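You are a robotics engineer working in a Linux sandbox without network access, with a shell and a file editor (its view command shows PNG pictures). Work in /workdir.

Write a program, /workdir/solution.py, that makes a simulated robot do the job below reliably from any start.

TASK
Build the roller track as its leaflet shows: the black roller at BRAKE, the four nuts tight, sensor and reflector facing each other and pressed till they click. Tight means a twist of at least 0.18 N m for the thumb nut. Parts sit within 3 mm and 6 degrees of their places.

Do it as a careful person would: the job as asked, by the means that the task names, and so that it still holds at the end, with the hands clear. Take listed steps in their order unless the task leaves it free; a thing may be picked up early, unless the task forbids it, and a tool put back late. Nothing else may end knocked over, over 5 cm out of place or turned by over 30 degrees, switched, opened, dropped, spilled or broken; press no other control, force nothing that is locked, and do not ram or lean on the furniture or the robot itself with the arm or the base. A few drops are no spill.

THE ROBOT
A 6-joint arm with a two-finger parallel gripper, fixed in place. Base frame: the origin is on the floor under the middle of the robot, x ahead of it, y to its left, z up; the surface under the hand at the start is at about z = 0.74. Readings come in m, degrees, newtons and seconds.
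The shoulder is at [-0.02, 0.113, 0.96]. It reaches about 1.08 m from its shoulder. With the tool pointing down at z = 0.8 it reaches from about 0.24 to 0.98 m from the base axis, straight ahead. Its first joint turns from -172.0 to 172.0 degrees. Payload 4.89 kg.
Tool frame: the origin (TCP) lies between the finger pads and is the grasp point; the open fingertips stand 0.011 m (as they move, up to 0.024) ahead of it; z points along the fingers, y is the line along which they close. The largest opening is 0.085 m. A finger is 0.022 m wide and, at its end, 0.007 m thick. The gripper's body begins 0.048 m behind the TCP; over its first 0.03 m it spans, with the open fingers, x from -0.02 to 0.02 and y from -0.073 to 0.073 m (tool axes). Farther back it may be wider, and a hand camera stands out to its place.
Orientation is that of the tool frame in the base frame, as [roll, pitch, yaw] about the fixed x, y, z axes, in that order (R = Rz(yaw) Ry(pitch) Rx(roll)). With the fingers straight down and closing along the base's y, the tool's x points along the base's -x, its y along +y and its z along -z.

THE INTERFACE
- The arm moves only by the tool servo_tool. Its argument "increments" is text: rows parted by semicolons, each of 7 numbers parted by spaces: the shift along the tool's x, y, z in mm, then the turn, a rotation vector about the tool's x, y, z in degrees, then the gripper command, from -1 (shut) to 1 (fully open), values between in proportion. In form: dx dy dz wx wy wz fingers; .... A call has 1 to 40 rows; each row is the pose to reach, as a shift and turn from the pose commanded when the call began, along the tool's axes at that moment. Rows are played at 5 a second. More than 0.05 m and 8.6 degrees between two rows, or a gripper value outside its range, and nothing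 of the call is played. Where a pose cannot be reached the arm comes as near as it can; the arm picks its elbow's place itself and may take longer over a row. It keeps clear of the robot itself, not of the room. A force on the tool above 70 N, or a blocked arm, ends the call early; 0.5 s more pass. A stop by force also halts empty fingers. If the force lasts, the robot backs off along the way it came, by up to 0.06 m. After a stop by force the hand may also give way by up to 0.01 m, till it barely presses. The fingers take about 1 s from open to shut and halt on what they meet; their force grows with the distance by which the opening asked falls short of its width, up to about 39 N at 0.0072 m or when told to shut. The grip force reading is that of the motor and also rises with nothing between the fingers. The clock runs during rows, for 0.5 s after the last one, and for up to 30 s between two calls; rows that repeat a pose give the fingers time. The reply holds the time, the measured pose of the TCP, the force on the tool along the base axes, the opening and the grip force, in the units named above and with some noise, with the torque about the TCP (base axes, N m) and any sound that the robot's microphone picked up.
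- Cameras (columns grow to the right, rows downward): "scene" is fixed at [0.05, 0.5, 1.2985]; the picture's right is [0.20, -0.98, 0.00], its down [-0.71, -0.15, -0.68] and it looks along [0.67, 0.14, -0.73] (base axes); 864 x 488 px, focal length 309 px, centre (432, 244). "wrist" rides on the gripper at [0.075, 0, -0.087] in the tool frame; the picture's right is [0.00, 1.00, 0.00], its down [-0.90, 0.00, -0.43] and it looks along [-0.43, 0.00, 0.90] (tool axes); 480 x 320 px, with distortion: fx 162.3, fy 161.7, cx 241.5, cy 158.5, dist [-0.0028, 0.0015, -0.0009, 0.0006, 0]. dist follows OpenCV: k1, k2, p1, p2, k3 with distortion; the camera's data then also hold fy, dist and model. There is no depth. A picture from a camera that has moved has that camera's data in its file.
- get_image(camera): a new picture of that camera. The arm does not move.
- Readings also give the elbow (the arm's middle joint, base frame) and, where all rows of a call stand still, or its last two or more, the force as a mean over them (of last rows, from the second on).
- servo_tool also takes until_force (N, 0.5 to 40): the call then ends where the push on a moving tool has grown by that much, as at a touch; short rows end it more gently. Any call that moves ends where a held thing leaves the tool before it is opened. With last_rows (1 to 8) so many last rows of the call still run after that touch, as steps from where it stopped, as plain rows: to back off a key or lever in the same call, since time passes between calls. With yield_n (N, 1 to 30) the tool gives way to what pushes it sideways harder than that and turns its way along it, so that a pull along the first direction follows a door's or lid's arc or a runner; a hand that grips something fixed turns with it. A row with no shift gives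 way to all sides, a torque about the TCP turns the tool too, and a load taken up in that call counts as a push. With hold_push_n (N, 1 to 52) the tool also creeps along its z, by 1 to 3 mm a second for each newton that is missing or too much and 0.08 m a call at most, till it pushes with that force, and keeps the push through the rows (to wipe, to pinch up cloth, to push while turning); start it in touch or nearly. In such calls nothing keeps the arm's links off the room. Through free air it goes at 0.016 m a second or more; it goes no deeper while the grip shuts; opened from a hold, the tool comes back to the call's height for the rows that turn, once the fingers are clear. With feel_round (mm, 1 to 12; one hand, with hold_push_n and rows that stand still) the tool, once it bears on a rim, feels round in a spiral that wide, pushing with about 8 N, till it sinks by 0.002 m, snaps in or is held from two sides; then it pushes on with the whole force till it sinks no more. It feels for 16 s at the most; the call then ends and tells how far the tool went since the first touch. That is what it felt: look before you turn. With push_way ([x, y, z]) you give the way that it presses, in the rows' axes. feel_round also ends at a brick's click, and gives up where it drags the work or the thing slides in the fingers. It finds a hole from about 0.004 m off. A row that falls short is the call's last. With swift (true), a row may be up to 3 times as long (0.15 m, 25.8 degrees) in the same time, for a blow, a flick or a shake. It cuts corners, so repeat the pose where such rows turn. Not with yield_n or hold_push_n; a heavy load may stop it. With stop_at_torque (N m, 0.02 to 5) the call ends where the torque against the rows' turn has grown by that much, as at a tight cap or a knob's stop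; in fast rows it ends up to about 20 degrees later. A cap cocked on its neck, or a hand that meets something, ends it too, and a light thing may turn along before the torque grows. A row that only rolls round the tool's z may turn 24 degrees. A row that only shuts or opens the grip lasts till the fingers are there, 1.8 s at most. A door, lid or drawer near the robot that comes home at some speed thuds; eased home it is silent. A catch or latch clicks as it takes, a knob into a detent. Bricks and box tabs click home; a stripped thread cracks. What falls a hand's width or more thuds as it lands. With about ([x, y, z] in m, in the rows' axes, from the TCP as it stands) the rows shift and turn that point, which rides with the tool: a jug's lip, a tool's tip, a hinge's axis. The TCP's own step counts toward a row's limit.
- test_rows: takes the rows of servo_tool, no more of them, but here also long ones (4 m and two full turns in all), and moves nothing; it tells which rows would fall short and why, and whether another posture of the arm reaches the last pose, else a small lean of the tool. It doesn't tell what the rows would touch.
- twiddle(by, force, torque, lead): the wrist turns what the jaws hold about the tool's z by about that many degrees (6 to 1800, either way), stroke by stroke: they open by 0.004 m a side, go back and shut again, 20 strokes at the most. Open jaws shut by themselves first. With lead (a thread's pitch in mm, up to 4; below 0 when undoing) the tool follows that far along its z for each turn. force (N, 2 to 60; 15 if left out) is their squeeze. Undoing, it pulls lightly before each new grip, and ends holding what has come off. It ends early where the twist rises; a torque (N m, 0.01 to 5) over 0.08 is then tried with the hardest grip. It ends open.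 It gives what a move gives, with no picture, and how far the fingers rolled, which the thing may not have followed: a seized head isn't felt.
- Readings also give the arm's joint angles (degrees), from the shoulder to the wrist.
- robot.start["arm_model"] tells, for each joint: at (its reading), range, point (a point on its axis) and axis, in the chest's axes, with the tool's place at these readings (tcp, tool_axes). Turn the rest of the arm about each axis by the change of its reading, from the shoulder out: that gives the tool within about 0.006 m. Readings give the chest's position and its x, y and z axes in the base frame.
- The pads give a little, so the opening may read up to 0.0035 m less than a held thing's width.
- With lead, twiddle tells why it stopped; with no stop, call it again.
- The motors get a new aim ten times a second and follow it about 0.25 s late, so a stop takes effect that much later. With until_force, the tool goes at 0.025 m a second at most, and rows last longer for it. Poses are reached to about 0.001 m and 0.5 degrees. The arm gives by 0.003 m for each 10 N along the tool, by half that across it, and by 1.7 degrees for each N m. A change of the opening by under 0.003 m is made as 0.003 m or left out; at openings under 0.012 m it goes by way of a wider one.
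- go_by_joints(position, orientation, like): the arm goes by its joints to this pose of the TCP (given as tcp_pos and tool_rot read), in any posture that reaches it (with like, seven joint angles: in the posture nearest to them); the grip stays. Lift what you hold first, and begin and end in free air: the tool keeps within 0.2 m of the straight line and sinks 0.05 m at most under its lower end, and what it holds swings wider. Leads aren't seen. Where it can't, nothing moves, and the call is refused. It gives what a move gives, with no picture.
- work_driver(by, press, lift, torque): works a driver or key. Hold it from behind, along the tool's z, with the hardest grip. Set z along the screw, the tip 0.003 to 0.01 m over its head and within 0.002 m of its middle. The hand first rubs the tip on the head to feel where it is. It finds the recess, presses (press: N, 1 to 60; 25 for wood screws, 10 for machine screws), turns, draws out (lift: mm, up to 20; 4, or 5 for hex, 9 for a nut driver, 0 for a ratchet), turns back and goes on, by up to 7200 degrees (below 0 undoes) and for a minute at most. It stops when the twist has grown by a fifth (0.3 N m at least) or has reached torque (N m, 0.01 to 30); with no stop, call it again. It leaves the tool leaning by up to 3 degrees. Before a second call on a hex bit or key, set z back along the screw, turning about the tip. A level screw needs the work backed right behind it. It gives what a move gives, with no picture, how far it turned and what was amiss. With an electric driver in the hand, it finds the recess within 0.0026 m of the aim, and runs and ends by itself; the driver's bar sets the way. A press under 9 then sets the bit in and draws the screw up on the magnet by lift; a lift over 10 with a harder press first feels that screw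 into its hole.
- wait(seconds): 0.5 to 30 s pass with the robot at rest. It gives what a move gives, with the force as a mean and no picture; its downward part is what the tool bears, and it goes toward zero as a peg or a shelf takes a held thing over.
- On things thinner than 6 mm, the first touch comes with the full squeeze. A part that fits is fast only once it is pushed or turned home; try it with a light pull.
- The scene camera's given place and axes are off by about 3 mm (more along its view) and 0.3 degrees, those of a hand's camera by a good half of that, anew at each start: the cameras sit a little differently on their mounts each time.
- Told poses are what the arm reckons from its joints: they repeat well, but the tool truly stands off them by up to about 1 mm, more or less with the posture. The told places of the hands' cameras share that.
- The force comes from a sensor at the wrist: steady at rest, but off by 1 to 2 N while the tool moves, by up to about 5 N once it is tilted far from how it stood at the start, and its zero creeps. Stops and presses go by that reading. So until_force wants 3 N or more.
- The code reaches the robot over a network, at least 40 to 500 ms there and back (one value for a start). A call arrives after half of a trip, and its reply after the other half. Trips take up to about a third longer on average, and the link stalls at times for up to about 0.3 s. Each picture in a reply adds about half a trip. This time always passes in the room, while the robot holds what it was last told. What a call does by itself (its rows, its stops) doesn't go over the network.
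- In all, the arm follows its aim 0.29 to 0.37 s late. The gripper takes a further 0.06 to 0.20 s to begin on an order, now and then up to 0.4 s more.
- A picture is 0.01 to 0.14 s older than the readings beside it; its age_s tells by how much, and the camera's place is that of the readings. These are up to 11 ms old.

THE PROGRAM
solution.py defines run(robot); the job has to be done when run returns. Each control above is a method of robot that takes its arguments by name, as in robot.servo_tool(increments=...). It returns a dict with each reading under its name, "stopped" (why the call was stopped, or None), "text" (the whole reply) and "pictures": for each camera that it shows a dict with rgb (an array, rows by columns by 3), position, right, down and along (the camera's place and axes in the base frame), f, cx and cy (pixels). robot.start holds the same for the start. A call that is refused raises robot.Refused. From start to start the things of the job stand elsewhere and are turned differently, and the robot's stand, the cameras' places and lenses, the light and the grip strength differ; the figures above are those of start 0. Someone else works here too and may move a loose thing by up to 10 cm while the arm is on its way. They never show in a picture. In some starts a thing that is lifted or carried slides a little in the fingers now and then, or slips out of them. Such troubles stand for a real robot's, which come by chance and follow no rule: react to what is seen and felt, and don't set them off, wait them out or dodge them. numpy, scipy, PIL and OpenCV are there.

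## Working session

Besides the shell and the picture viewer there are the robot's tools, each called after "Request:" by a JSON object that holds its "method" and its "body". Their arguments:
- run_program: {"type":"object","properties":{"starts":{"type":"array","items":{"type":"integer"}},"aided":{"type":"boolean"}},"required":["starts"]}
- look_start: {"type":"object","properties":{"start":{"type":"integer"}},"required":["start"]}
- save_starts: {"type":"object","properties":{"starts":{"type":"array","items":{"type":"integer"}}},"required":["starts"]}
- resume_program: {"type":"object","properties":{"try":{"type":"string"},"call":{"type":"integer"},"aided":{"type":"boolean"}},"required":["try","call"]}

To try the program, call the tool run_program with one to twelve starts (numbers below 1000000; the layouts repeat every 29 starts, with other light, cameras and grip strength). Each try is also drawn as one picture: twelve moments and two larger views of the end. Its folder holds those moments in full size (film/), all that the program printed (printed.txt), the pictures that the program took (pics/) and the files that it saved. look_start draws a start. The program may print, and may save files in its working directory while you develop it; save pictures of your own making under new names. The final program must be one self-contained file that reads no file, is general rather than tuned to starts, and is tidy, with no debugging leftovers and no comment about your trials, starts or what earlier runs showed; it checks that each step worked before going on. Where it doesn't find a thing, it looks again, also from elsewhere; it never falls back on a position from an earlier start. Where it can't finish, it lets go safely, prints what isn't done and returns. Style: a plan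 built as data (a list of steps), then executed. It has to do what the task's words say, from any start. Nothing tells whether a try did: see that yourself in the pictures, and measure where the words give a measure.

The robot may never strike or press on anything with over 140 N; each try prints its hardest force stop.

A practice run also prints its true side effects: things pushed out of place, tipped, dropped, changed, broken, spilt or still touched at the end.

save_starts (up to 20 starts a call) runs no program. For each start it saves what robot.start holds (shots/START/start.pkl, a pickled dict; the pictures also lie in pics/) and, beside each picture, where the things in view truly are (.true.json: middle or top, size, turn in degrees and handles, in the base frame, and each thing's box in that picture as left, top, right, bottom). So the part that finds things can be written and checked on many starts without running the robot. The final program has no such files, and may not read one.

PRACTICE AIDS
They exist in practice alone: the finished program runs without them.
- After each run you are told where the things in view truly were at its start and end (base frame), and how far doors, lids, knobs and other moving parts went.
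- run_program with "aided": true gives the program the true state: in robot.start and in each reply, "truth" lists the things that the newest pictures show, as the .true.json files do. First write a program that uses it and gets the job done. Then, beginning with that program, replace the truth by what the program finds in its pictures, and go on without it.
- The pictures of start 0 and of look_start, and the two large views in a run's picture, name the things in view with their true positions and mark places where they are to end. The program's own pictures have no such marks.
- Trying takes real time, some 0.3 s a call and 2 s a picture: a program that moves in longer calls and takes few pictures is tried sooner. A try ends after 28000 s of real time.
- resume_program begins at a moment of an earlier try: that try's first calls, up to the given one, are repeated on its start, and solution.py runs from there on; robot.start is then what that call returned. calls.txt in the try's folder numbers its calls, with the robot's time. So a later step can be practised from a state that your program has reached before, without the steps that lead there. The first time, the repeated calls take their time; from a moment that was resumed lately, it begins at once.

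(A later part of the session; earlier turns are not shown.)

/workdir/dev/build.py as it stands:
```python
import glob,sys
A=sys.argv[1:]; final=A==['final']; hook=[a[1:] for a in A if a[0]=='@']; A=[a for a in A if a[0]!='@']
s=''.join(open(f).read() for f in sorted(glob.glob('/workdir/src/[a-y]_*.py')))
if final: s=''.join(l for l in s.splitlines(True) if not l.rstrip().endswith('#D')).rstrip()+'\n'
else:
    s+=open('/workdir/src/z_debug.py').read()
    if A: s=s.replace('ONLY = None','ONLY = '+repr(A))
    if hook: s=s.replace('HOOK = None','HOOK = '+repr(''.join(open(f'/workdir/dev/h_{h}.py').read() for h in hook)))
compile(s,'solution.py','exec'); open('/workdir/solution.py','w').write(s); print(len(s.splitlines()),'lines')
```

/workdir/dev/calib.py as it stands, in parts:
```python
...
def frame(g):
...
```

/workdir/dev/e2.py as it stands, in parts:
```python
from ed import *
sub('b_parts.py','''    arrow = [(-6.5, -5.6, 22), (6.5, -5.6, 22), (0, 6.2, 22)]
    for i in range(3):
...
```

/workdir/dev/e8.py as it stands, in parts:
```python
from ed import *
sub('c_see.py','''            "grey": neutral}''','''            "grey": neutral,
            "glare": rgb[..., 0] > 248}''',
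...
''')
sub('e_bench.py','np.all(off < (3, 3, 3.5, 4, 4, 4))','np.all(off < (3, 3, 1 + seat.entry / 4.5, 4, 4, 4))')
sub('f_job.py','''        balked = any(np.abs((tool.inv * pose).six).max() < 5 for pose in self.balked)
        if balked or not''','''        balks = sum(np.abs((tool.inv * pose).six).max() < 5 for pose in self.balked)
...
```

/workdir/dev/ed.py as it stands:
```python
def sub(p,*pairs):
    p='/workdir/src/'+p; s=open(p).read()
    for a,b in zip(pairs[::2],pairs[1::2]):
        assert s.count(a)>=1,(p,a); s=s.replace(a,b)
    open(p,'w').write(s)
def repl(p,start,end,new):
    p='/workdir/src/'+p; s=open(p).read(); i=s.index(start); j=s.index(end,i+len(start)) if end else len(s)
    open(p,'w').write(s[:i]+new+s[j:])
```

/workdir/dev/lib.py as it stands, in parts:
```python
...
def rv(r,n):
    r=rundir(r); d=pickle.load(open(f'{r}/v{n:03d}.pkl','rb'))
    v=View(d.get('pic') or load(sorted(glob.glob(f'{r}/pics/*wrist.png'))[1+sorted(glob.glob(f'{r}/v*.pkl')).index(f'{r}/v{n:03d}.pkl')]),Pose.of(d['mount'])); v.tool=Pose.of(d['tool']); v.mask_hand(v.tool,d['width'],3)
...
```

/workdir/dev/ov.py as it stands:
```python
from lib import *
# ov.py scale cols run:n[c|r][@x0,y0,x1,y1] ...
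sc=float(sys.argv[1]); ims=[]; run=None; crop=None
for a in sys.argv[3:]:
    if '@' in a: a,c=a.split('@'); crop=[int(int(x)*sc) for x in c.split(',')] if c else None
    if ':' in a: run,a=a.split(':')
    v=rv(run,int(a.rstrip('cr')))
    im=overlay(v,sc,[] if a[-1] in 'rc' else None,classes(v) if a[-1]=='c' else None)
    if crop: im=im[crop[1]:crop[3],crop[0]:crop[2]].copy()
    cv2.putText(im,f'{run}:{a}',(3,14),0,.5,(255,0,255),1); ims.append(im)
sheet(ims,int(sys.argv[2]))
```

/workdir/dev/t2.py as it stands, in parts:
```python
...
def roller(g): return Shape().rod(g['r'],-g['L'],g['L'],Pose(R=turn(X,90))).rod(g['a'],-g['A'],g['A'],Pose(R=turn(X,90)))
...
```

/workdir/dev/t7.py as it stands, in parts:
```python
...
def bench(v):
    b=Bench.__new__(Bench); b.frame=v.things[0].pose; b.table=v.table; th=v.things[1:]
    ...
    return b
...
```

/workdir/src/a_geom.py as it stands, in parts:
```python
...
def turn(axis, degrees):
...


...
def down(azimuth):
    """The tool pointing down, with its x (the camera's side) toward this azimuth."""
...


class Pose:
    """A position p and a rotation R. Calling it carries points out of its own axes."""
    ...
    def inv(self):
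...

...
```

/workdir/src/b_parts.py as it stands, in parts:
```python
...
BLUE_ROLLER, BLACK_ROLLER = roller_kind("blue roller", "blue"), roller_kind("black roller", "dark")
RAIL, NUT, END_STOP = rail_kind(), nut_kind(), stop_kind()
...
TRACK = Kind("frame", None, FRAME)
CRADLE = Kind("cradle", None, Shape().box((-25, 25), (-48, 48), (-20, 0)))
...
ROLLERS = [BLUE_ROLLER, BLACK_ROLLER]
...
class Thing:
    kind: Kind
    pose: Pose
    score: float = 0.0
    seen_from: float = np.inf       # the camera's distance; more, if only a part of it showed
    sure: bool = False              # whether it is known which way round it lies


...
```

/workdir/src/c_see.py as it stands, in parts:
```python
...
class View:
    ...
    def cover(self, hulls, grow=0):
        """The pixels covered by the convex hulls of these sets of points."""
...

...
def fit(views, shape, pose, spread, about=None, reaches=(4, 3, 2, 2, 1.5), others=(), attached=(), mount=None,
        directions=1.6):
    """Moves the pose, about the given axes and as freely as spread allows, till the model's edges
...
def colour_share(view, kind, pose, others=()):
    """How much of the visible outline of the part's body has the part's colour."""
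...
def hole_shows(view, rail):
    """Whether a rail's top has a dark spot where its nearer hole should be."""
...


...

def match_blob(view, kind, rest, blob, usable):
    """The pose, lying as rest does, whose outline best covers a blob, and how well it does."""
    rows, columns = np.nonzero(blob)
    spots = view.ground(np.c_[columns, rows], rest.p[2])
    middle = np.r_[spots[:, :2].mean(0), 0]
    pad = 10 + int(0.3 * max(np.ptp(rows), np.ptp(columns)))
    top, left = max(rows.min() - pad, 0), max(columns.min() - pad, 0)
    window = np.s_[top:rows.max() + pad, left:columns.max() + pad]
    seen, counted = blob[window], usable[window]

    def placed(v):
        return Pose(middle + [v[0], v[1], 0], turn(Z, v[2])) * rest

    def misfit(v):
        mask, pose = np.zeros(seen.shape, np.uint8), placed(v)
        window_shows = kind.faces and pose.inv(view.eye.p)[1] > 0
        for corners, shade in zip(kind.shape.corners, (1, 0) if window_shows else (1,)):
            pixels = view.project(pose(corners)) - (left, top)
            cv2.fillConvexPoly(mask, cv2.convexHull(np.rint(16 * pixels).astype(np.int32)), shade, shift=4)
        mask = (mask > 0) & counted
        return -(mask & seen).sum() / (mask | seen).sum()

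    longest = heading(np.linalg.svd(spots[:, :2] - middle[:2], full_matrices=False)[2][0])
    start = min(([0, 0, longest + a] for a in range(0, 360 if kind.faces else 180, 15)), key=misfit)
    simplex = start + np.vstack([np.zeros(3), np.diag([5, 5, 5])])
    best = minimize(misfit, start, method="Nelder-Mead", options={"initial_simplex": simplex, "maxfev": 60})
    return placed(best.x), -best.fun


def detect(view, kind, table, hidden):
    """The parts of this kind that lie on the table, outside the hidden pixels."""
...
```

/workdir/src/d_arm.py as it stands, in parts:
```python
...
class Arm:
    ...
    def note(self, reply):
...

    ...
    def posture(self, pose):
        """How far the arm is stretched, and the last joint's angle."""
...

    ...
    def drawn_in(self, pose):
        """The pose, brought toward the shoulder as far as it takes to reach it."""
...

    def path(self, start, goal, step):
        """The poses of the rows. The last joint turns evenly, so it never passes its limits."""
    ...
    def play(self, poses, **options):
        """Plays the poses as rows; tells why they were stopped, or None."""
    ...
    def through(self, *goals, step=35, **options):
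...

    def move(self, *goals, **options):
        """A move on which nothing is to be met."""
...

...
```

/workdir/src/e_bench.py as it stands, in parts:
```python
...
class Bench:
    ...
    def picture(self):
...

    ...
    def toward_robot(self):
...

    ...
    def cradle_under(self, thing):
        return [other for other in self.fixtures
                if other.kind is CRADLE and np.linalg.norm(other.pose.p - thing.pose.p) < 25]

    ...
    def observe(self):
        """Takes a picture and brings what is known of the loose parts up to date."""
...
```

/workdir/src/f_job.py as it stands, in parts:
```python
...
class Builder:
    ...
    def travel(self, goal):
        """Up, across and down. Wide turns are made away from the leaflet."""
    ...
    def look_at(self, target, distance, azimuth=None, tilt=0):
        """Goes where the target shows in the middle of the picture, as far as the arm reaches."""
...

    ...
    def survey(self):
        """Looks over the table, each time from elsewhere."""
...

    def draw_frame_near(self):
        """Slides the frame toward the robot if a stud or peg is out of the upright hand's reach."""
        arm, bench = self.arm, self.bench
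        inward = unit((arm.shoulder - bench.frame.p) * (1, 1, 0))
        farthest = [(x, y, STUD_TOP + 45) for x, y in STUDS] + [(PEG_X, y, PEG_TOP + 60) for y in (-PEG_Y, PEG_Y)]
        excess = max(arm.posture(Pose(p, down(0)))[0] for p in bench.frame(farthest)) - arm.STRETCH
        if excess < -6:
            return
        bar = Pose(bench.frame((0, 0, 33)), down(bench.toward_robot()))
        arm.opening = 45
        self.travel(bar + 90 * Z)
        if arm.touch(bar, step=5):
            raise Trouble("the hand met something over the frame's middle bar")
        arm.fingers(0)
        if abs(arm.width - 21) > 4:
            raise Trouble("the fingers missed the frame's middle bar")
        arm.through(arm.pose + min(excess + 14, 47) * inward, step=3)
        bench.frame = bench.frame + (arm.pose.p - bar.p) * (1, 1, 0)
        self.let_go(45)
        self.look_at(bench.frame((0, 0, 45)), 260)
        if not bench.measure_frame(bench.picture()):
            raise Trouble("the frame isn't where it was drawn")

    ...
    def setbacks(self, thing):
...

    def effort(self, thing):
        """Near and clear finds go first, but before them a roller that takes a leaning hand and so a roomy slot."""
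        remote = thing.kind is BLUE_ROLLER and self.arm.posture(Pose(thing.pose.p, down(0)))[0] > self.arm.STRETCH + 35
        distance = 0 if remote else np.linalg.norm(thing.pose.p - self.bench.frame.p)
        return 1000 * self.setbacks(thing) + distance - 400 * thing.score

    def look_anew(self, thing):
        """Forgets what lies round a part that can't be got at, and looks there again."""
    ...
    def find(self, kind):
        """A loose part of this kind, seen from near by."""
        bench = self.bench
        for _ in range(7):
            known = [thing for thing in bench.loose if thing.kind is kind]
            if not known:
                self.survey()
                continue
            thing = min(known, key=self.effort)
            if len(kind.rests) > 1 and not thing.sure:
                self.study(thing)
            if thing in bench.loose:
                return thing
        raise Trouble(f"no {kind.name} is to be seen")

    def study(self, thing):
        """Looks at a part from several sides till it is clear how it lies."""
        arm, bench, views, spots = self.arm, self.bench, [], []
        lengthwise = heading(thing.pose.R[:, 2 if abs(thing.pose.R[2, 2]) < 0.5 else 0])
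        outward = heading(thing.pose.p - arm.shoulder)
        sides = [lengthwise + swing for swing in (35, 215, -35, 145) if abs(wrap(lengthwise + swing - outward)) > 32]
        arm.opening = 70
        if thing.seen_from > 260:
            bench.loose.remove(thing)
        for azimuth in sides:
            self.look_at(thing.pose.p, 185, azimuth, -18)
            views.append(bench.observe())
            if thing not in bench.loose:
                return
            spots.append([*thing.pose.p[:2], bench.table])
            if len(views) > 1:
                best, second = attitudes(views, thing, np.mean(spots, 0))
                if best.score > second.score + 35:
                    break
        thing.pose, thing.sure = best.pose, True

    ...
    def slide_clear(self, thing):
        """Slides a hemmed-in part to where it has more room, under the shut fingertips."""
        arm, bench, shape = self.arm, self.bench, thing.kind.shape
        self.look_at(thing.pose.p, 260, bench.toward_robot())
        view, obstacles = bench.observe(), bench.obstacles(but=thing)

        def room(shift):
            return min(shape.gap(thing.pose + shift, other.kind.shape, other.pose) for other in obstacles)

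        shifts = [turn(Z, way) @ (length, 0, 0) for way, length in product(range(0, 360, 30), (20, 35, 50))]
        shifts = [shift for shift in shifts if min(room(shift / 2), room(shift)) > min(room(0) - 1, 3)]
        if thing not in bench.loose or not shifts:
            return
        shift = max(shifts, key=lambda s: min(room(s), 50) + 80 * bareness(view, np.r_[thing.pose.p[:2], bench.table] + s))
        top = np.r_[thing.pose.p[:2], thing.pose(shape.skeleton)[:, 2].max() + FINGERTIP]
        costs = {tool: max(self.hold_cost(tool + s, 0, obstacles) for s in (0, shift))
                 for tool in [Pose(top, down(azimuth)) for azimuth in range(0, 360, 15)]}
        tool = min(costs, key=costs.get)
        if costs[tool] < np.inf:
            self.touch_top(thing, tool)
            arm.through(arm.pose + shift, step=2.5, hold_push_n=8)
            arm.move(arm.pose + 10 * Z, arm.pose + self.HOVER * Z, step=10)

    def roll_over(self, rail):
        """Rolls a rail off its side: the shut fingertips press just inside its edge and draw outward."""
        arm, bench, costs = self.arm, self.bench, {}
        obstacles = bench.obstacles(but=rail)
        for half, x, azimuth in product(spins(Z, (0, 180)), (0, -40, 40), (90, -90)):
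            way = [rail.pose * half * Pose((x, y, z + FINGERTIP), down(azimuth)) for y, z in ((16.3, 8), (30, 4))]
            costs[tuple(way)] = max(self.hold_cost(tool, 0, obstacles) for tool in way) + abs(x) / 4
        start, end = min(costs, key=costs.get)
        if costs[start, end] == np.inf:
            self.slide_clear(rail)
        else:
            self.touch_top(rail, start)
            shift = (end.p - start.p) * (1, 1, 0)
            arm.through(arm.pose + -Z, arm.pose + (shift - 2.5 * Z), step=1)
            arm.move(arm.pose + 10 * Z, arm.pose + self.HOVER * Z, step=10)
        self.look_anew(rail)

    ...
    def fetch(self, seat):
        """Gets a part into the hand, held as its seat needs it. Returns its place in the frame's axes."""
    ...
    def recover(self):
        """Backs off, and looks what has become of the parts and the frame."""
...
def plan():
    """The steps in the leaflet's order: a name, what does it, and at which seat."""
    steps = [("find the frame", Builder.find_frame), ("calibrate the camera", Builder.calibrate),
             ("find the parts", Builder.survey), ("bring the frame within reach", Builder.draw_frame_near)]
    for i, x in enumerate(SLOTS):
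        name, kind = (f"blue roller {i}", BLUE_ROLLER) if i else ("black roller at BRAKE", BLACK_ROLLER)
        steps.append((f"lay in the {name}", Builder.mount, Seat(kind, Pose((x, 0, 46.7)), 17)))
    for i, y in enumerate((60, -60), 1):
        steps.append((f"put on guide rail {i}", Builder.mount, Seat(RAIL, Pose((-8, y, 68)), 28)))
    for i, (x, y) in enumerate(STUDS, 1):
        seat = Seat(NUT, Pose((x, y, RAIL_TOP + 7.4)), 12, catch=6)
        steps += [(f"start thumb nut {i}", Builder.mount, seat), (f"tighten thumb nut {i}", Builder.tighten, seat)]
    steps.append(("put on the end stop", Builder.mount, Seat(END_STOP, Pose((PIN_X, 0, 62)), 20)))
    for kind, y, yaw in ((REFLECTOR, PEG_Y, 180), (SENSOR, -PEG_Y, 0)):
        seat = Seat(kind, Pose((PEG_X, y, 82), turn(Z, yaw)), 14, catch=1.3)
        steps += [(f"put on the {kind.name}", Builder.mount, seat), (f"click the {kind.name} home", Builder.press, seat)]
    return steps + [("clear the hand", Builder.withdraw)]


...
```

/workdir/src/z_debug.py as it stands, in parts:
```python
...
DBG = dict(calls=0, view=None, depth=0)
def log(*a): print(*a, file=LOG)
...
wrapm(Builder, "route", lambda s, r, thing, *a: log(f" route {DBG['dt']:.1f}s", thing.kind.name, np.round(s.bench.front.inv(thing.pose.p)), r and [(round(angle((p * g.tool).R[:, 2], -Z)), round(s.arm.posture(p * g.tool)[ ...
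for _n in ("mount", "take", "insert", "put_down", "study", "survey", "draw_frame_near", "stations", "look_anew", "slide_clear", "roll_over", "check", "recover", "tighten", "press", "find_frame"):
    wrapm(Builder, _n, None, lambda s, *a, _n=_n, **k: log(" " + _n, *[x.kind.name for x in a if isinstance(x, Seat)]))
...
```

```bash
cd /workdir/dev; python3 - <<'E'
from ed import *
sub('f_job.py','((16.3, 8), (30, 4))','((15.8, 8), (29, 5))',
'''            shift = (end.p - start.p) * (1, 1, 0)
            arm.through(arm.pose + -Z, arm.pose + (shift - 2.5 * Z), step=1)
''','''            arm.play([arm.pose + -2.2 * Z] * 3)
            arm.through(arm.pose + (end.p - start.p) * (1, 1, 0.2), step=1)
''')
E
cat > h_roll3.py <<'E'
def roll_test(self):
  for k in range(4):
    for p in [t.pose.p for t in self.bench.loose if t.kind is RAIL]:
        rail = min([t for t in self.bench.loose if t.kind is RAIL], key=lambda t: np.linalg.norm(t.pose.p - p))
        g = min([rail.pose * s * RAIL.grasps[0].tool for s in RAIL.symmetries], key=lambda t: abs(self.arm.posture(t)[1] - 20))
        self.arm.opening = 26
        self.travel(g * Pose(-70 * Z)); v = self.bench.observe()
        if rail not in self.bench.loose: continue
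        a = hole_shows(v, rail.pose)
        self.roll_over(rail)
        log("ROLLED", a, [(x["tilt"], x["yaw"]) for x in DBG["truth"] or [] if "rail" in x["name"]])
_plan0 = plan
def plan():
    P = _plan0()
    return P[:4] + [("roll", roll_test)]
E
python3 build.py @roll3
```

```text
1599 lines
```

Request:
{"method": "run_program", "body": {"starts": [2002,2005,2004], "aided": true}}

```text
start 2002: the program ran to its end; ended at 115 s after 50 calls; force stops 0; side effects: none; picture: runs/041_start2002/film.png
truly, at the start (base frame, m): track frame middle [0.576, 0.683, 0.784], turned -47.0 degrees; black brake roller middle [0.268, 0.886, 0.761], turned -7.0 degrees; blue roller middle [0.149, 0.9, 0.761], turned -7.0 degrees; blue roller middle [0.209, 0.893, 0.761], turned -7.0 degrees; blue roller middle [0.328, 0.879, 0.761], turned -7.0 degrees; blue roller middle [0.813, 0.538, 0.761], turned -42.0 degrees; blue roller middle [0.857, 0.498, 0.761], turned -42.0 degrees; blue roller middle [0.902, 0.458, 0.761], turned -42.0 degrees; guide rail middle [0.4, 0.513, 0.748], turned -44.0 degrees; guide rail middle [0.464, 0.542, 0.748], turned 128.0 degrees; end stop middle [0.524, 0.356, 0.758], turned -66.0 degrees; thumb nut middle [0.28, 0.705, 0.747], turned -65.0 degrees; thumb nut middle [0.644, 0.349, 0.747], turned -66.0 degrees; thumb nut middle [0.244, 0.646, 0.747], turned 127.0 degrees; light sensor middle [0.694, 0.396, 0.751], turned 25.0 degrees; reflector middle [0.663, 0.431, 0.75], turned -31.0 degrees
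truly, at the end (base frame, m): track frame middle [0.55, 0.65, 0.784], turned -47.0 degrees; black brake roller middle [0.268, 0.886, 0.761], turned -7.0 degrees; blue roller middle [0.149, 0.9, 0.761], turned -7.0 degrees; blue roller middle [0.209, 0.893, 0.761], turned -7.0 degrees; blue roller middle [0.328, 0.879, 0.761], turned -7.0 degrees; blue roller middle [0.813, 0.538, 0.761], turned -42.0 degrees; blue roller middle [0.857, 0.498, 0.761], turned -42.0 degrees; blue roller middle [0.902, 0.458, 0.761], turned -42.0 degrees; guide rail middle [0.41, 0.524, 0.748], turned -44.0 degrees; guide rail middle [0.464, 0.542, 0.748], turned 128.0 degrees; end stop middle [0.524, 0.356, 0.758], turned -66.0 degrees; thumb nut middle [0.28, 0.705, 0.747], turned -65.0 degrees; thumb nut middle [0.644, 0.349, 0.747], turned -66.0 degrees; thumb nut middle [0.244, 0.646, 0.747], turned 127.0 degrees; light sensor middle [0.694, 0.396, 0.751], turned 25.0 degrees; reflector middle [0.663, 0.431, 0.75], turned -31.0 degrees
The roller track is built.

start 2005: the program ran to its end; ended at 329 s after 116 calls; force stops 0; side effects: none; picture: runs/041_start2005/film.png
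truly, at the start (base frame, m): track frame middle [0.704, 0.517, 0.784], turned -48.0 degrees; black brake roller middle [0.501, 0.754, 0.761], turned -32.0 degrees; blue roller middle [0.4, 0.819, 0.761], turned -32.0 degrees; blue roller middle [0.451, 0.787, 0.761], turned -32.0 degrees; blue roller middle [0.552, 0.722, 0.761], turned -32.0 degrees; blue roller middle [0.931, 0.384, 0.761], turned -48.0 degrees; blue roller middle [0.971, 0.34, 0.761], turned -48.0 degrees; blue roller middle [1.011, 0.295, 0.761], turned -48.0 degrees; guide rail middle [0.511, 0.388, 0.748], turned -43.0 degrees; guide rail middle [0.503, 0.479, 0.748], turned -45.0 degrees; end stop middle [0.808, 0.033, 0.758], turned 37.0 degrees; thumb nut middle [0.359, 0.524, 0.747], turned -66.0 degrees; thumb nut middle [0.859, 0.124, 0.747], turned -107.0 degrees; thumb nut middle [0.404, 0.68, 0.747], turned 172.0 degrees; thumb nut middle [0.765, 0.16, 0.747], turned 3.0 degrees; light sensor middle [0.743, 0.266, 0.751], turned -175.0 degrees
truly, at the end (base frame, m): 
The roller track is built.

start 2004: the program ran to its end; ended at 117 s after 53 calls; force stops 0; side effects: none; picture: runs/041_start2004/film.png
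truly, at the start (base frame, m): track frame middle [0.604, 0.46, 0.784], turned 129.0 degrees; black brake roller middle [0.385, 0.729, 0.761], turned -40.0 degrees; blue roller middle [0.292, 0.806, 0.761], turned -40.0 degrees; blue roller middle [0.338, 0.768, 0.761], turned -40.0 degrees; blue roller middle [0.431, 0.691, 0.761], turned -40.0 degrees; blue roller middle [0.8, 0.312, 0.761], turned -49.0 degrees; blue roller middle [0.839, 0.267, 0.761], turned -49.0 degrees; blue roller middle [0.878, 0.221, 0.761], turned -49.0 degrees; guide rail middle [0.475, 0.323, 0.748], turned -44.0 degrees; guide rail middle [0.491, 0.357, 0.748], turned -46.0 degrees; end stop middle [0.985, 0.136, 0.758], turned 76.0 degrees; thumb nut middle [0.252, 0.534, 0.747], turned 144.0 degrees; thumb nut middle [0.717, 0.042, 0.747], turned 135.0 degrees; thumb nut middle [0.324, 0.54, 0.747], turned 142.0 degrees; thumb nut middle [0.679, 0.105, 0.747], turned -152.0 degrees; light sensor middle [0.643, 0.184, 0.751], turned 91.0 degrees
truly, at the end (base frame, m): track frame middle [0.604, 0.46, 0.784], turned 129.0 degrees; black brake roller middle [0.385, 0.729, 0.761], turned -40.0 degrees; blue roller middle [0.292, 0.806, 0.761], turned -40.0 degrees; blue roller middle [0.338, 0.768, 0.761], turned -40.0 degrees; blue roller middle [0.431, 0.691, 0.761], turned -40.0 degrees; blue roller middle [0.8, 0.312, 0.761], turned -49.0 degrees; blue roller middle [0.839, 0.267, 0.761], turned -49.0 degrees; blue roller middle [0.878, 0.221, 0.761], turned -49.0 degrees; guide rail middle [0.481, 0.328, 0.748], turned -42.0 degrees; guide rail middle [0.545, 0.334, 0.748], turned -46.0 degrees; end stop middle [0.985, 0.136, 0.758], turned 76.0 degrees; thumb nut middle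 [0.252, 0.534, 0.747], turned 144.0 degrees; thumb nut middle [0.717, 0.042, 0.747], turned 135.0 degrees; thumb nut middle [0.324, 0.54, 0.747], turned 142.0 degrees; thumb nut middle [0.679, 0.105, 0.747], turned -152.0 degrees; light sensor middle [0.643, 0.184, 0.751], turned 91.0 degrees
The roller track is built.
```

```bash
cd /workdir/runs; for s in 2002 2005 2004; do echo "--- $s"; awk '/== roll/{f=1} f' 041_start$s/log.txt | grep -E "ROLLED|slide|TROUBLE|survey" | cut -c1-150; done; grep -A14 roll_over 041_start2005/log.txt | grep -v err | head -27 | cut -c1-150
```

```text
--- 2002
ROLLED True [(90, -45.0), (0, 128.0)]
ROLLED False [(180, -44.0), (0, 128.0)]
--- 2005
ROLLED True [(90, -43.0), (0, -45.0)]
ROLLED True [(90, -43.0), (90, -44.0)]
ROLLED False []
ROLLED False []
ROLLED True [(90, -41.0), (180, -44.0)]
ROLLED True []
ROLLED False []
ROLLED True []
--- 2004
ROLLED True [(90, -44.0), (0, -46.0)]
ROLLED False [(0, -44.0), (0, -46.0)]
ROLLED True [(90, -42.0), (0, -46.0)]
 roll_over
   #31 t83 servo  20 p [-35.09 -194.44 80.01] F [-0.4  0.1 -0.1] w 0.0 
   #32 t86 servo {'until_force': 6} 10 p [-34.87 -194.50 48.01] F [-0.3 -0.2  0.2] w 0.0 
   #33 t89 servo {'until_force': 4} 15 p [-34.98 -193.73 39.81] F [-0.3  0.3  0.8] w 0.0 stopped in row 12: touch
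   #34 t91 servo {'until_force': 4} 7 p [-35.05 -193.80 39.81] F [-0.5 -0.2  0.7] w 0.0 stopped in row 4: touch
   #35 t93 servo  3 p [-34.98 -193.59 39.71] F [-0.6 -0.8  4.8] w 0.0 
   #36 t97 servo  15 p [-36.55 -181.34 36.71] F [-0.2 -0.7 -0.2] w 0.0 
   #37 t100 servo  10 p [-36.33 -181.55 107.51] F [ 0.1  0.  -1. ] w 0.0 
 look_anew
--
 roll_over
   #42 t114 servo  19 p [-106.47 -139.31 79.01] F [-0.   0.4  0.3] w 0.0 
   #43 t118 servo {'until_force': 6} 9 p [-107.19 -139.06 48.21] F [0.  0.  0.3] w 0.0 
   #44 t121 servo {'until_force': 4} 15 p [-106.62 -139.03 40.01] F [0.1 0.4 1.1] w 0.0 stopped in row 12: touch
   #45 t123 servo {'until_force': 4} 7 p [-106.84 -138.97 40.01] F [-0.   0.1  0.7] w 0.0 stopped in row 4: touch
   #46 t124 servo  3 p [-106.91 -138.90 40.01] F [ 0.  -0.7  4.6] w 0.0 
   #47 t129 servo  15 p [-107.31 -125.83 36.21] F [-0.5 -0.4  0. ] w 0.0 
   #48 t132 servo  8 p [-107.44 -126.12 107.31] F [-0.4 -0.3 -0.5] w 0.0 
 look_anew
--
 roll_over
   #53 t148 servo  19 p [-36.46 -184.81 80.21] F [-0.3  0.1 -0.1] w 0.0 
   #54 t151 servo {'until_force': 6} 10 p [-35.27 -184.54 47.51] F [-0.3 -0.   0. ] w 0.0 
   #55 t154 servo {'until_force': 4} 14 p [-36.01 -185.35 40.01] F [-0.4  0.1  0.3] w 0.0 stopped in row 12: touch
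   #56 t156 servo {'until_force': 4} 7 p [-36.01 -185.21 39.91] F [-0.5 -0.1  0.5] w 0.0 stopped in row 4: touch
   #57 t158 servo  3 p [-36.02 -185.07 39.91] F [-0.6 -1.1  4. ] w 0.0 
   #58 t162 servo  15 p [-37.63 -171.84 36.91] F [ 0.  -0.3 -0.1] w 0.0 
```

```bash
cd /workdir/dev; python3 - <<'E'
from ed import *
sub('f_job.py','''            arm.move(arm.pose + 10 * Z, arm.pose + self.HOVER * Z, step=10)
        self.look_anew(rail)
''','''            arm.move(arm.pose + 10 * Z, arm.pose + self.HOVER * Z, step=10)
        bench.loose = [thing for thing in bench.loose if thing is not rail]
        self.look_at(rail.pose.p, 300, bench.toward_robot())
        bench.observe()
''')
E
cat h_dropdata.py; rm -f c.png; python3 ov.py 1.1 3 028_start54:64 028_start54:66r 028_start54:68r 028_start56:39 028_start56:41r 028_start56:43r 028_start57:62 028_start57:64r 028_start57:58 028_start57:108 028_start57:110r 028_start57:104
```

```text
# drop rollers on the way, and look at them
import random
def drop_data(self, seat, k):
    arm, bench = self.arm, self.bench
    for thing in sorted([t for t in bench.loose if t.kind in ROLLERS and getattr(t, "orig", 0)], key=lambda t: random.random()):
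        chain = self.route(thing, seat)
        if chain and self.take(thing, *chain[0]): break
    else: return
    goal = chain[1][0] * chain[1][1].tool
    up = [p + max(bench.table + 118 + 45.7 - p.p[2], 0) * Z for p in (arm.pose, goal)]
    a = arm.path(arm.pose, up[0], 35); poses = (a + arm.path(up[0], up[1], 35))
    n = len(a) + k; poses = poses[:n + 3]
    rows = [[*(arm.pose.inv * p).six, (0 if i < n - 2 else 44) / 42.5 - 1] for i, p in enumerate(poses)]
    arm.note(arm.robot.servo_tool(increments="; ".join(" ".join(f"{v:.3f}" for v in r) for r in rows)))
    arm.opening = 44; arm.play([arm.pose] * 4); bench.held = None
    known = list(bench.loose); self.recover()
    T = [x for x in DBG["truth"] if "roller" in x["name"]]
    seen = DBG.setdefault("seen", [])
    T = [x for x in T if all(np.linalg.norm(1000 * np.array(x["centre"]) - p) > 6 for p in seen + [t.pose.p for t in known if getattr(t, "orig", 0)])]
    log("DROP", k, DBG["calls"], [(np.round(bench.front.inv(1000 * np.array(x["centre"]))), x["tilt"]) for x in T], "found", [np.round(bench.front.inv(t.pose.p)) for t in bench.loose if t not in known and t.kind in ROLLERS])
    for x in T[:1]:
        c = 1000 * np.array(x["centre"]); seen.append(c)
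        if c[2] < 700: continue
        ns = []
        for swing in (0, 55, -55):
            self.look_at(c, 230, bench.toward_robot() + swing, 0); ns.append(bench.picture().n)
        log("VIEWS", json.dumps(dict(ns=ns, c=c.tolist(), name=x["name"])))
def mark(self):
    for t in self.bench.loose: t.orig = 1
import json
_plan0 = plan
def plan():
    P = _plan0(); random.seed(int(time.time()))
    return P[:3] + [("mark", mark)] + [("drop", drop_data, P[7][2], k) for k in random.choices([0, 1, 1, 2, 2, 3, 4], k=7)]
```

View /workdir/dev/c.png

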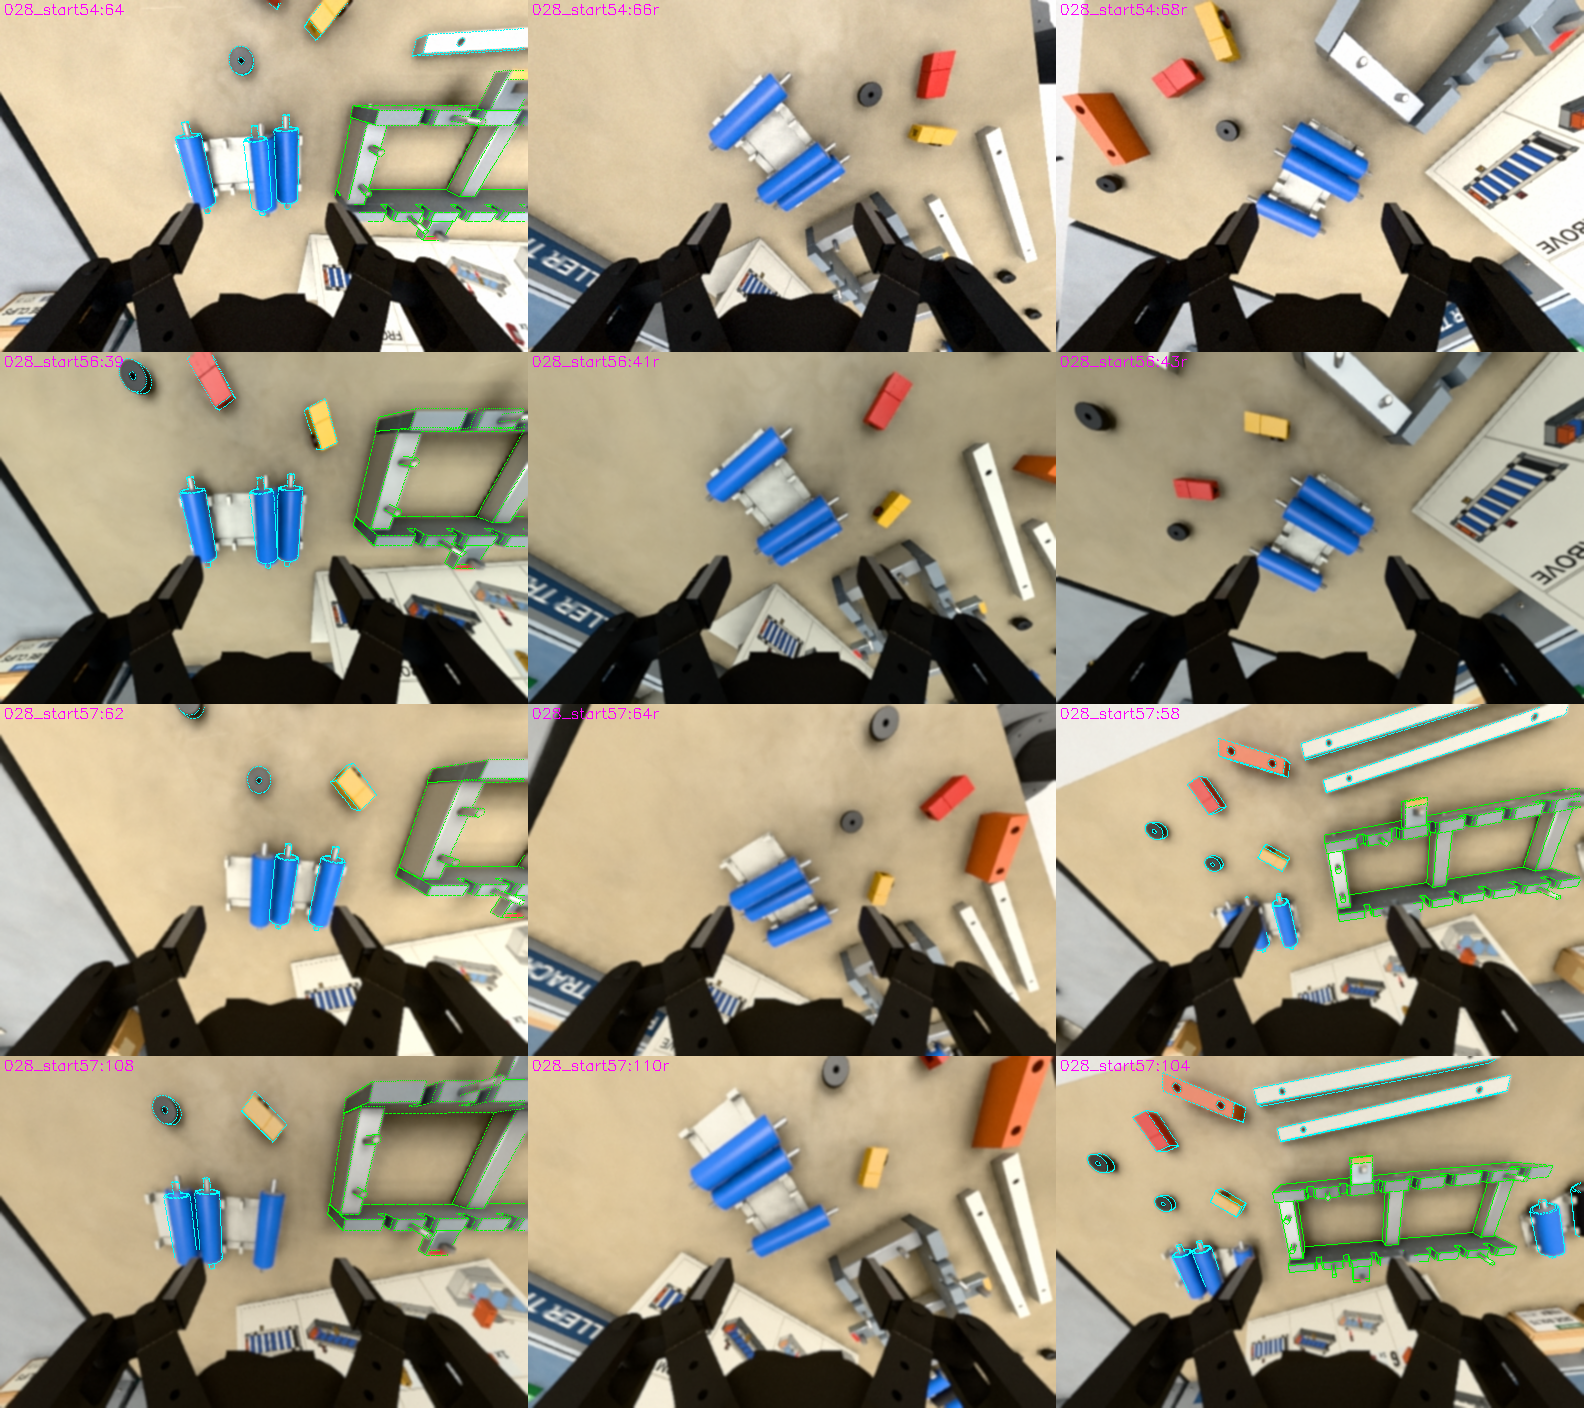

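```bash
cd /workdir/dev; python3 - <<'E'
from ed import *
sub('c_see.py','''def match_blob(''','''def perch(views, roller, others):
    """Where a roller lies, at whatever height and slope, and how well the pictures agree on it."""
    sight, found = roller.pose.p - views[0].eye.p, []
    for rise, slope, shift in product((0, -6, 6, 12, 20, 30), (0, -10, 10, -22, 22), (0, -6, 6)):
        guess = roller.pose * Pose(shift * Y, turn(X, slope)) + sight * rise / sight[2]
        pose, agreement, _ = fit(views, roller.kind.shape, guess, (5, 5, 5, 5, 0, 5), guess, others=others)
        found.append((pose, agreement * np.mean([colour_share(view, roller.kind, pose, others) for view in views])))
        if found[-1][1] > 0.8:
            break
    return max(found, key=lambda candidate: candidate[1])


def match_blob(''')
E
cat > t62.py <<'E'
from lib import *
import re
for r in sorted(glob.glob('/workdir/runs/028_*')):
    for m in re.finditer(r'VIEWS (.*)',open(r+'/log.txt').read()):
        d=json.loads(m.group(1)); c=np.array(d['c']); name=os.path.basename(r)
        V=[rv(name,n) for n in d['ns']]; v=V[0]; kind=BLUE_ROLLER if 'blue' in d['name'] else BLACK_ROLLER
        known=[t for t in v.things if np.linalg.norm((t.pose.p-c)[:2])>14]
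        hidden=v.cover([t.pose(cc) for t in known for cc in t.kind.shape.corners],2)
        D=[t for t in detect(v,kind,v.table,hidden) if np.linalg.norm(t.pose.p-c)<40]
        if not D: print(name,d['ns'],c,'not detected'); continue
        t0=time.time(); others=[t for t in known if np.linalg.norm(t.pose.p-c)<120 or t.kind is TRACK]
        pose,sc=perch(V,D[0],others)
        tr=min(v.truth,key=lambda x:np.linalg.norm(1000*np.array(x['centre'])-c))
        print(name,d['ns'],c,tr['tilt'],'det',round(D[0].score,2),D[0].pose.p-c,'perch',round(sc,2),pose.p-c,round(np.degrees(np.arcsin(pose.R[2,1])),1),round(time.time()-t0,1))
E
python3 t62.py
```

```text
028_start54 [41, 43, 45] [404. 619. 755.] 90 det 0.78 [-4.22 -3.57  5.85] perch 0.83 [-0.07  0.24 -0.02] 0.2 0.1
028_start54 [64, 66, 68] [841. 335. 771.] 90 det 0.74 [  2.82   1.6  -10.15] perch 0.81 [0.57 0.21 0.4 ] -0.1 1.4
028_start54 [87, 89, 91] [337. 707. 761.] 90 det 0.9 [ 0.38  0.44 -0.15] perch 0.87 [0.32 0.42 0.15] -0.2 0.0
028_start54 [110, 112, 114] [861. 312. 761.] 90 det 0.67 [ 0.03  1.13 -0.15] perch 0.81 [-0.31  1.13  0.57] 0.8 0.3
028_start54 [133, 135, 137] [432. 671. 758.] 86 det 0.83 [-2.46 -0.32  2.85] perch 0.81 [0.56 0.82 0.61] 4.9 0.4
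028_start54 [156, 158, 160] [321. 829. 761.] 90 det 0.9 [ 0.99  0.61 -0.15] perch 0.78 [0.6  0.5  0.08] 0.8 3.6
028_start55 [39, 41, 43] [483. 809. 761.] 90 det 0.86 [-0.84 -1.23 -0.19] perch 0.77 [-0.44 -1.31 -0.77] 0.7 4.0
028_start55 [62, 64, 66] [428. 829. 761.] 90 det 0.87 [-1.59 -1.   -0.19] perch 0.86 [-1.46 -0.85 -0.49] -0.3 0.0
028_start56 [39, 41, 43] [826. 475. 771.] 90 det 0.69 [ 6.    5.74 -9.82] perch 0.81 [-0.17  0.41  0.55] -0.2 0.0
028_start56 [62, 64, 66] [289. 965. 761.] 90 det 0.88 [0.76 0.75 0.18] perch 0.76 [0.2  0.73 0.33] 1.4 3.7
028_start56 [85, 87, 89] [306. 846. 761.] 90 det 0.86 [-0.93  0.73  0.18] perch 0.84 [-0.58  0.79  0.07] -0.5 0.1
028_start56 [108, 110, 112] [378. 705. 755.] 90 det 0.61 [-2.73 -2.29  6.18] perch 0.75 [0.27 0.87 0.3 ] 0.5 3.8
028_start56 [131, 133, 135] [296. 906. 761.] 90 det 0.9 [0.28 0.07 0.18] perch 0.75 [ 0.29 -0.07 -0.01] 1.0 4.1
028_start56 [154, 156, 158] [848. 455. 761.] 90 det 0.64 [-0.17  0.36  0.18] perch 0.76 [-0.12  0.05  0.15] -0.0 3.9
028_start57 [39, 41, 43] [487. 799. 761.] 90 det 0.91 [ 0.04  0.62 -0.19] perch 0.84 [ 0.2   0.82 -0.36] -0.3 0.0
028_start57 [62, 64, 66] [960. 289. 771.] 90 det 0.69 [  8.12   6.6  -10.19] perch 0.79 [-0.04  1.2  -0.04] -0.1 3.9
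028_start57 [85, 87, 89] [436. 831. 761.] 90 det 0.86 [-0.04  0.02 -0.19] perch 0.76 [ 0.21  0.16 -0.32] 0.1 4.3
028_start57 [108, 110, 112] [895. 377. 775.] 90 det 0.82 [  2.73   3.06 -14.19] perch 0.8 [ 0.12  0.6  -0.29] -0.4 0.0
028_start58 [39, 41, 43] [724. 426. 761.] 90 det 0.88 [-0.99 -0.   -0.17] perch 0.81 [-1.06 -0.17 -0.52] -0.3 0.0
028_start58 [62, 64, 66] [384. 807. 761.] 90 det 0.84 [ 0.   -0.08 -0.17] perch 0.74 [-0.12 -0.34 -0.53] -0.5 3.9
028_start58 [85, 87, 89] [812. 346. 761.] 90 det 0.89 [-1.24 -0.66 -0.17] perch 0.8 [-1.07 -0.54 -0.49] -0.2 0.0
```

```bash
cd /workdir/runs; for r in 036_* 037_*; do echo -n "$r: "; awk '/== bring the frame/{f=1} f' $r/log.txt | grep "observe" | sed 's/gone:.*//' | grep -o "[a-z]* roller\[[^]]*\][0-9.]*" | tr '\n' ' '; echo; done
```

```text
036_start1048: 
036_start1053: blue roller[398   8  21]0.76 
036_start1067: 
036_start1090: 
036_start1092: 
036_start1095: 
036_start31: 
036_start61: 
036_start62: 
036_start95: 
037_start2000: 
037_start2001: 
037_start2002: 
037_start2003: 
037_start2004: 
037_start2005: black roller[-313    5   20]0.93 blue roller[249  81  20]0.72 
037_start2006: blue roller[-437  -45   21]0.96 
037_start2007: 
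037_start2008: 
037_start2009: blue roller[380 112  21]0.87 
```

```bash
cd /workdir/dev; python3 - <<'E'
from ed import *
sub('f_job.py','''    def draw_frame_near(self):
''','''    def take_stock(self):
        """The first survey, at which the rollers still lie in their cradles."""
        self.survey()
        for thing in self.bench.loose:
            thing.sure = thing.kind in ROLLERS

    def draw_frame_near(self):
''',
'("find the parts", Builder.survey)','("find the parts", Builder.take_stock)',
'''        """Near and clear finds go first, but before them a roller that takes a leaning hand and so a roomy slot."""
        remote = thing.kind is BLUE_ROLLER and self.arm.posture(Pose(thing.pose.p, down(0)))[0] > self.arm.STRETCH + 35
        distance = 0 if remote else np.linalg.norm(thing.pose.p - self.bench.frame.p)
        return 1000 * self.setbacks(thing) + distance - 400 * thing.score
''','''        """Near and clear finds go first. Before them go a stray roller, which may lie in the others' way,
        and one that takes a leaning hand and so a roomy slot."""
        stray = thing.kind in ROLLERS and not thing.sure
        remote = thing.kind is BLUE_ROLLER and self.arm.posture(Pose(thing.pose.p, down(0)))[0] > self.arm.STRETCH + 35
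        distance = 0 if remote else np.linalg.norm(thing.pose.p - self.bench.frame.p)
        return 1000 * self.setbacks(thing) - 700 * stray + distance - 400 * thing.score
''',
'''            if len(kind.rests) > 1 and not thing.sure:
                self.study(thing)
''','''            if not thing.sure and kind in ROLLERS:
                self.locate(thing)
            elif not thing.sure and len(kind.rests) > 1:
                self.study(thing)
''',
'''    def study(self, thing):
''','''    def locate(self, roller):
        """Measures a stray roller from several sides; it may lie on top of something."""
        bench, views = self.bench, []
        self.arm.opening = 85
        for swing in (0, 55, -55):
            self.look_at(roller.pose.p, 230, bench.toward_robot() + swing)
            views.append(bench.picture() if views else bench.observe())
            if roller not in bench.loose:
                return
        others = [thing for thing in bench.loose if 0 < np.linalg.norm(thing.pose.p - roller.pose.p) < 120]
        roller.pose, roller.score = perch(views, roller, others + [Thing(TRACK, bench.frame)])
        roller.seen_from, roller.sure = 150, True
        if roller.score < 0.4:
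            bench.loose.remove(roller)

    def study(self, thing):
''')
sub('e_bench.py','other.kind is CRADLE and np.linalg.norm(other.pose.p - thing.pose.p) < 25]','other.kind is CRADLE and np.linalg.norm(other.pose.p - thing.pose.p) < 45]')
sub('b_parts.py','sure: bool = False              # whether it is known which way round it lies','sure: bool = False              # whether it is known how it lies')
E
sed -i 's/"slide_clear", "roll_over"/"slide_clear", "locate", "roll_over"/' ../src/z_debug.py
cat > h_dropr.py <<'E'
# fetch a roller, drop it on the way, and go on
import random
def drop_test(self, seat, k):
    arm, bench = self.arm, self.bench
    if DBG.get("dropped") is seat: return
    place = self.fetch(seat); DBG["dropped"] = seat
    goal = bench.frame * place * bench.held.pose.inv
    up = [p + max(bench.table + 118 + 45.7 - p.p[2], 0) * Z for p in (arm.pose, goal)]
    a = arm.path(arm.pose, arm.drawn_in(up[0]), 35); poses = (a + arm.path(a[-1], arm.drawn_in(up[1]), 35))
    n = len(a) + k; poses = poses[:n + 3]
    rows = [[*(arm.pose.inv * p).six, (0 if i < n - 2 else 44) / 42.5 - 1] for i, p in enumerate(poses)]
    arm.note(arm.robot.servo_tool(increments="; ".join(" ".join(f"{v:.3f}" for v in r) for r in rows)))
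    arm.opening = 44; arm.play([arm.pose] * 4); bench.held = None
    self.recover()
    log("DROP", k, DBG["calls"], [(np.round(bench.front.inv(1000 * np.array(x["centre"]))), x["tilt"]) for x in DBG["truth"] if "roller" in x["name"] and "leaf" not in x["name"] and "crad" not in x["name"] and abs(x["centre"][2] - 0.761) > 0.0015 and abs(x["centre"][2] - 0.787) > 0.0015])
_plan0 = plan
def plan():
    P = _plan0(); out = P[:4]; random.seed(int(time.time()))
    for s in P[4:11]:
        out += [("drop", drop_test, s[2], random.choice([0, 1, 1, 2, 2, 3])), s]
    return out
E
python3 build.py @dropr
```

```text
1638 lines
```

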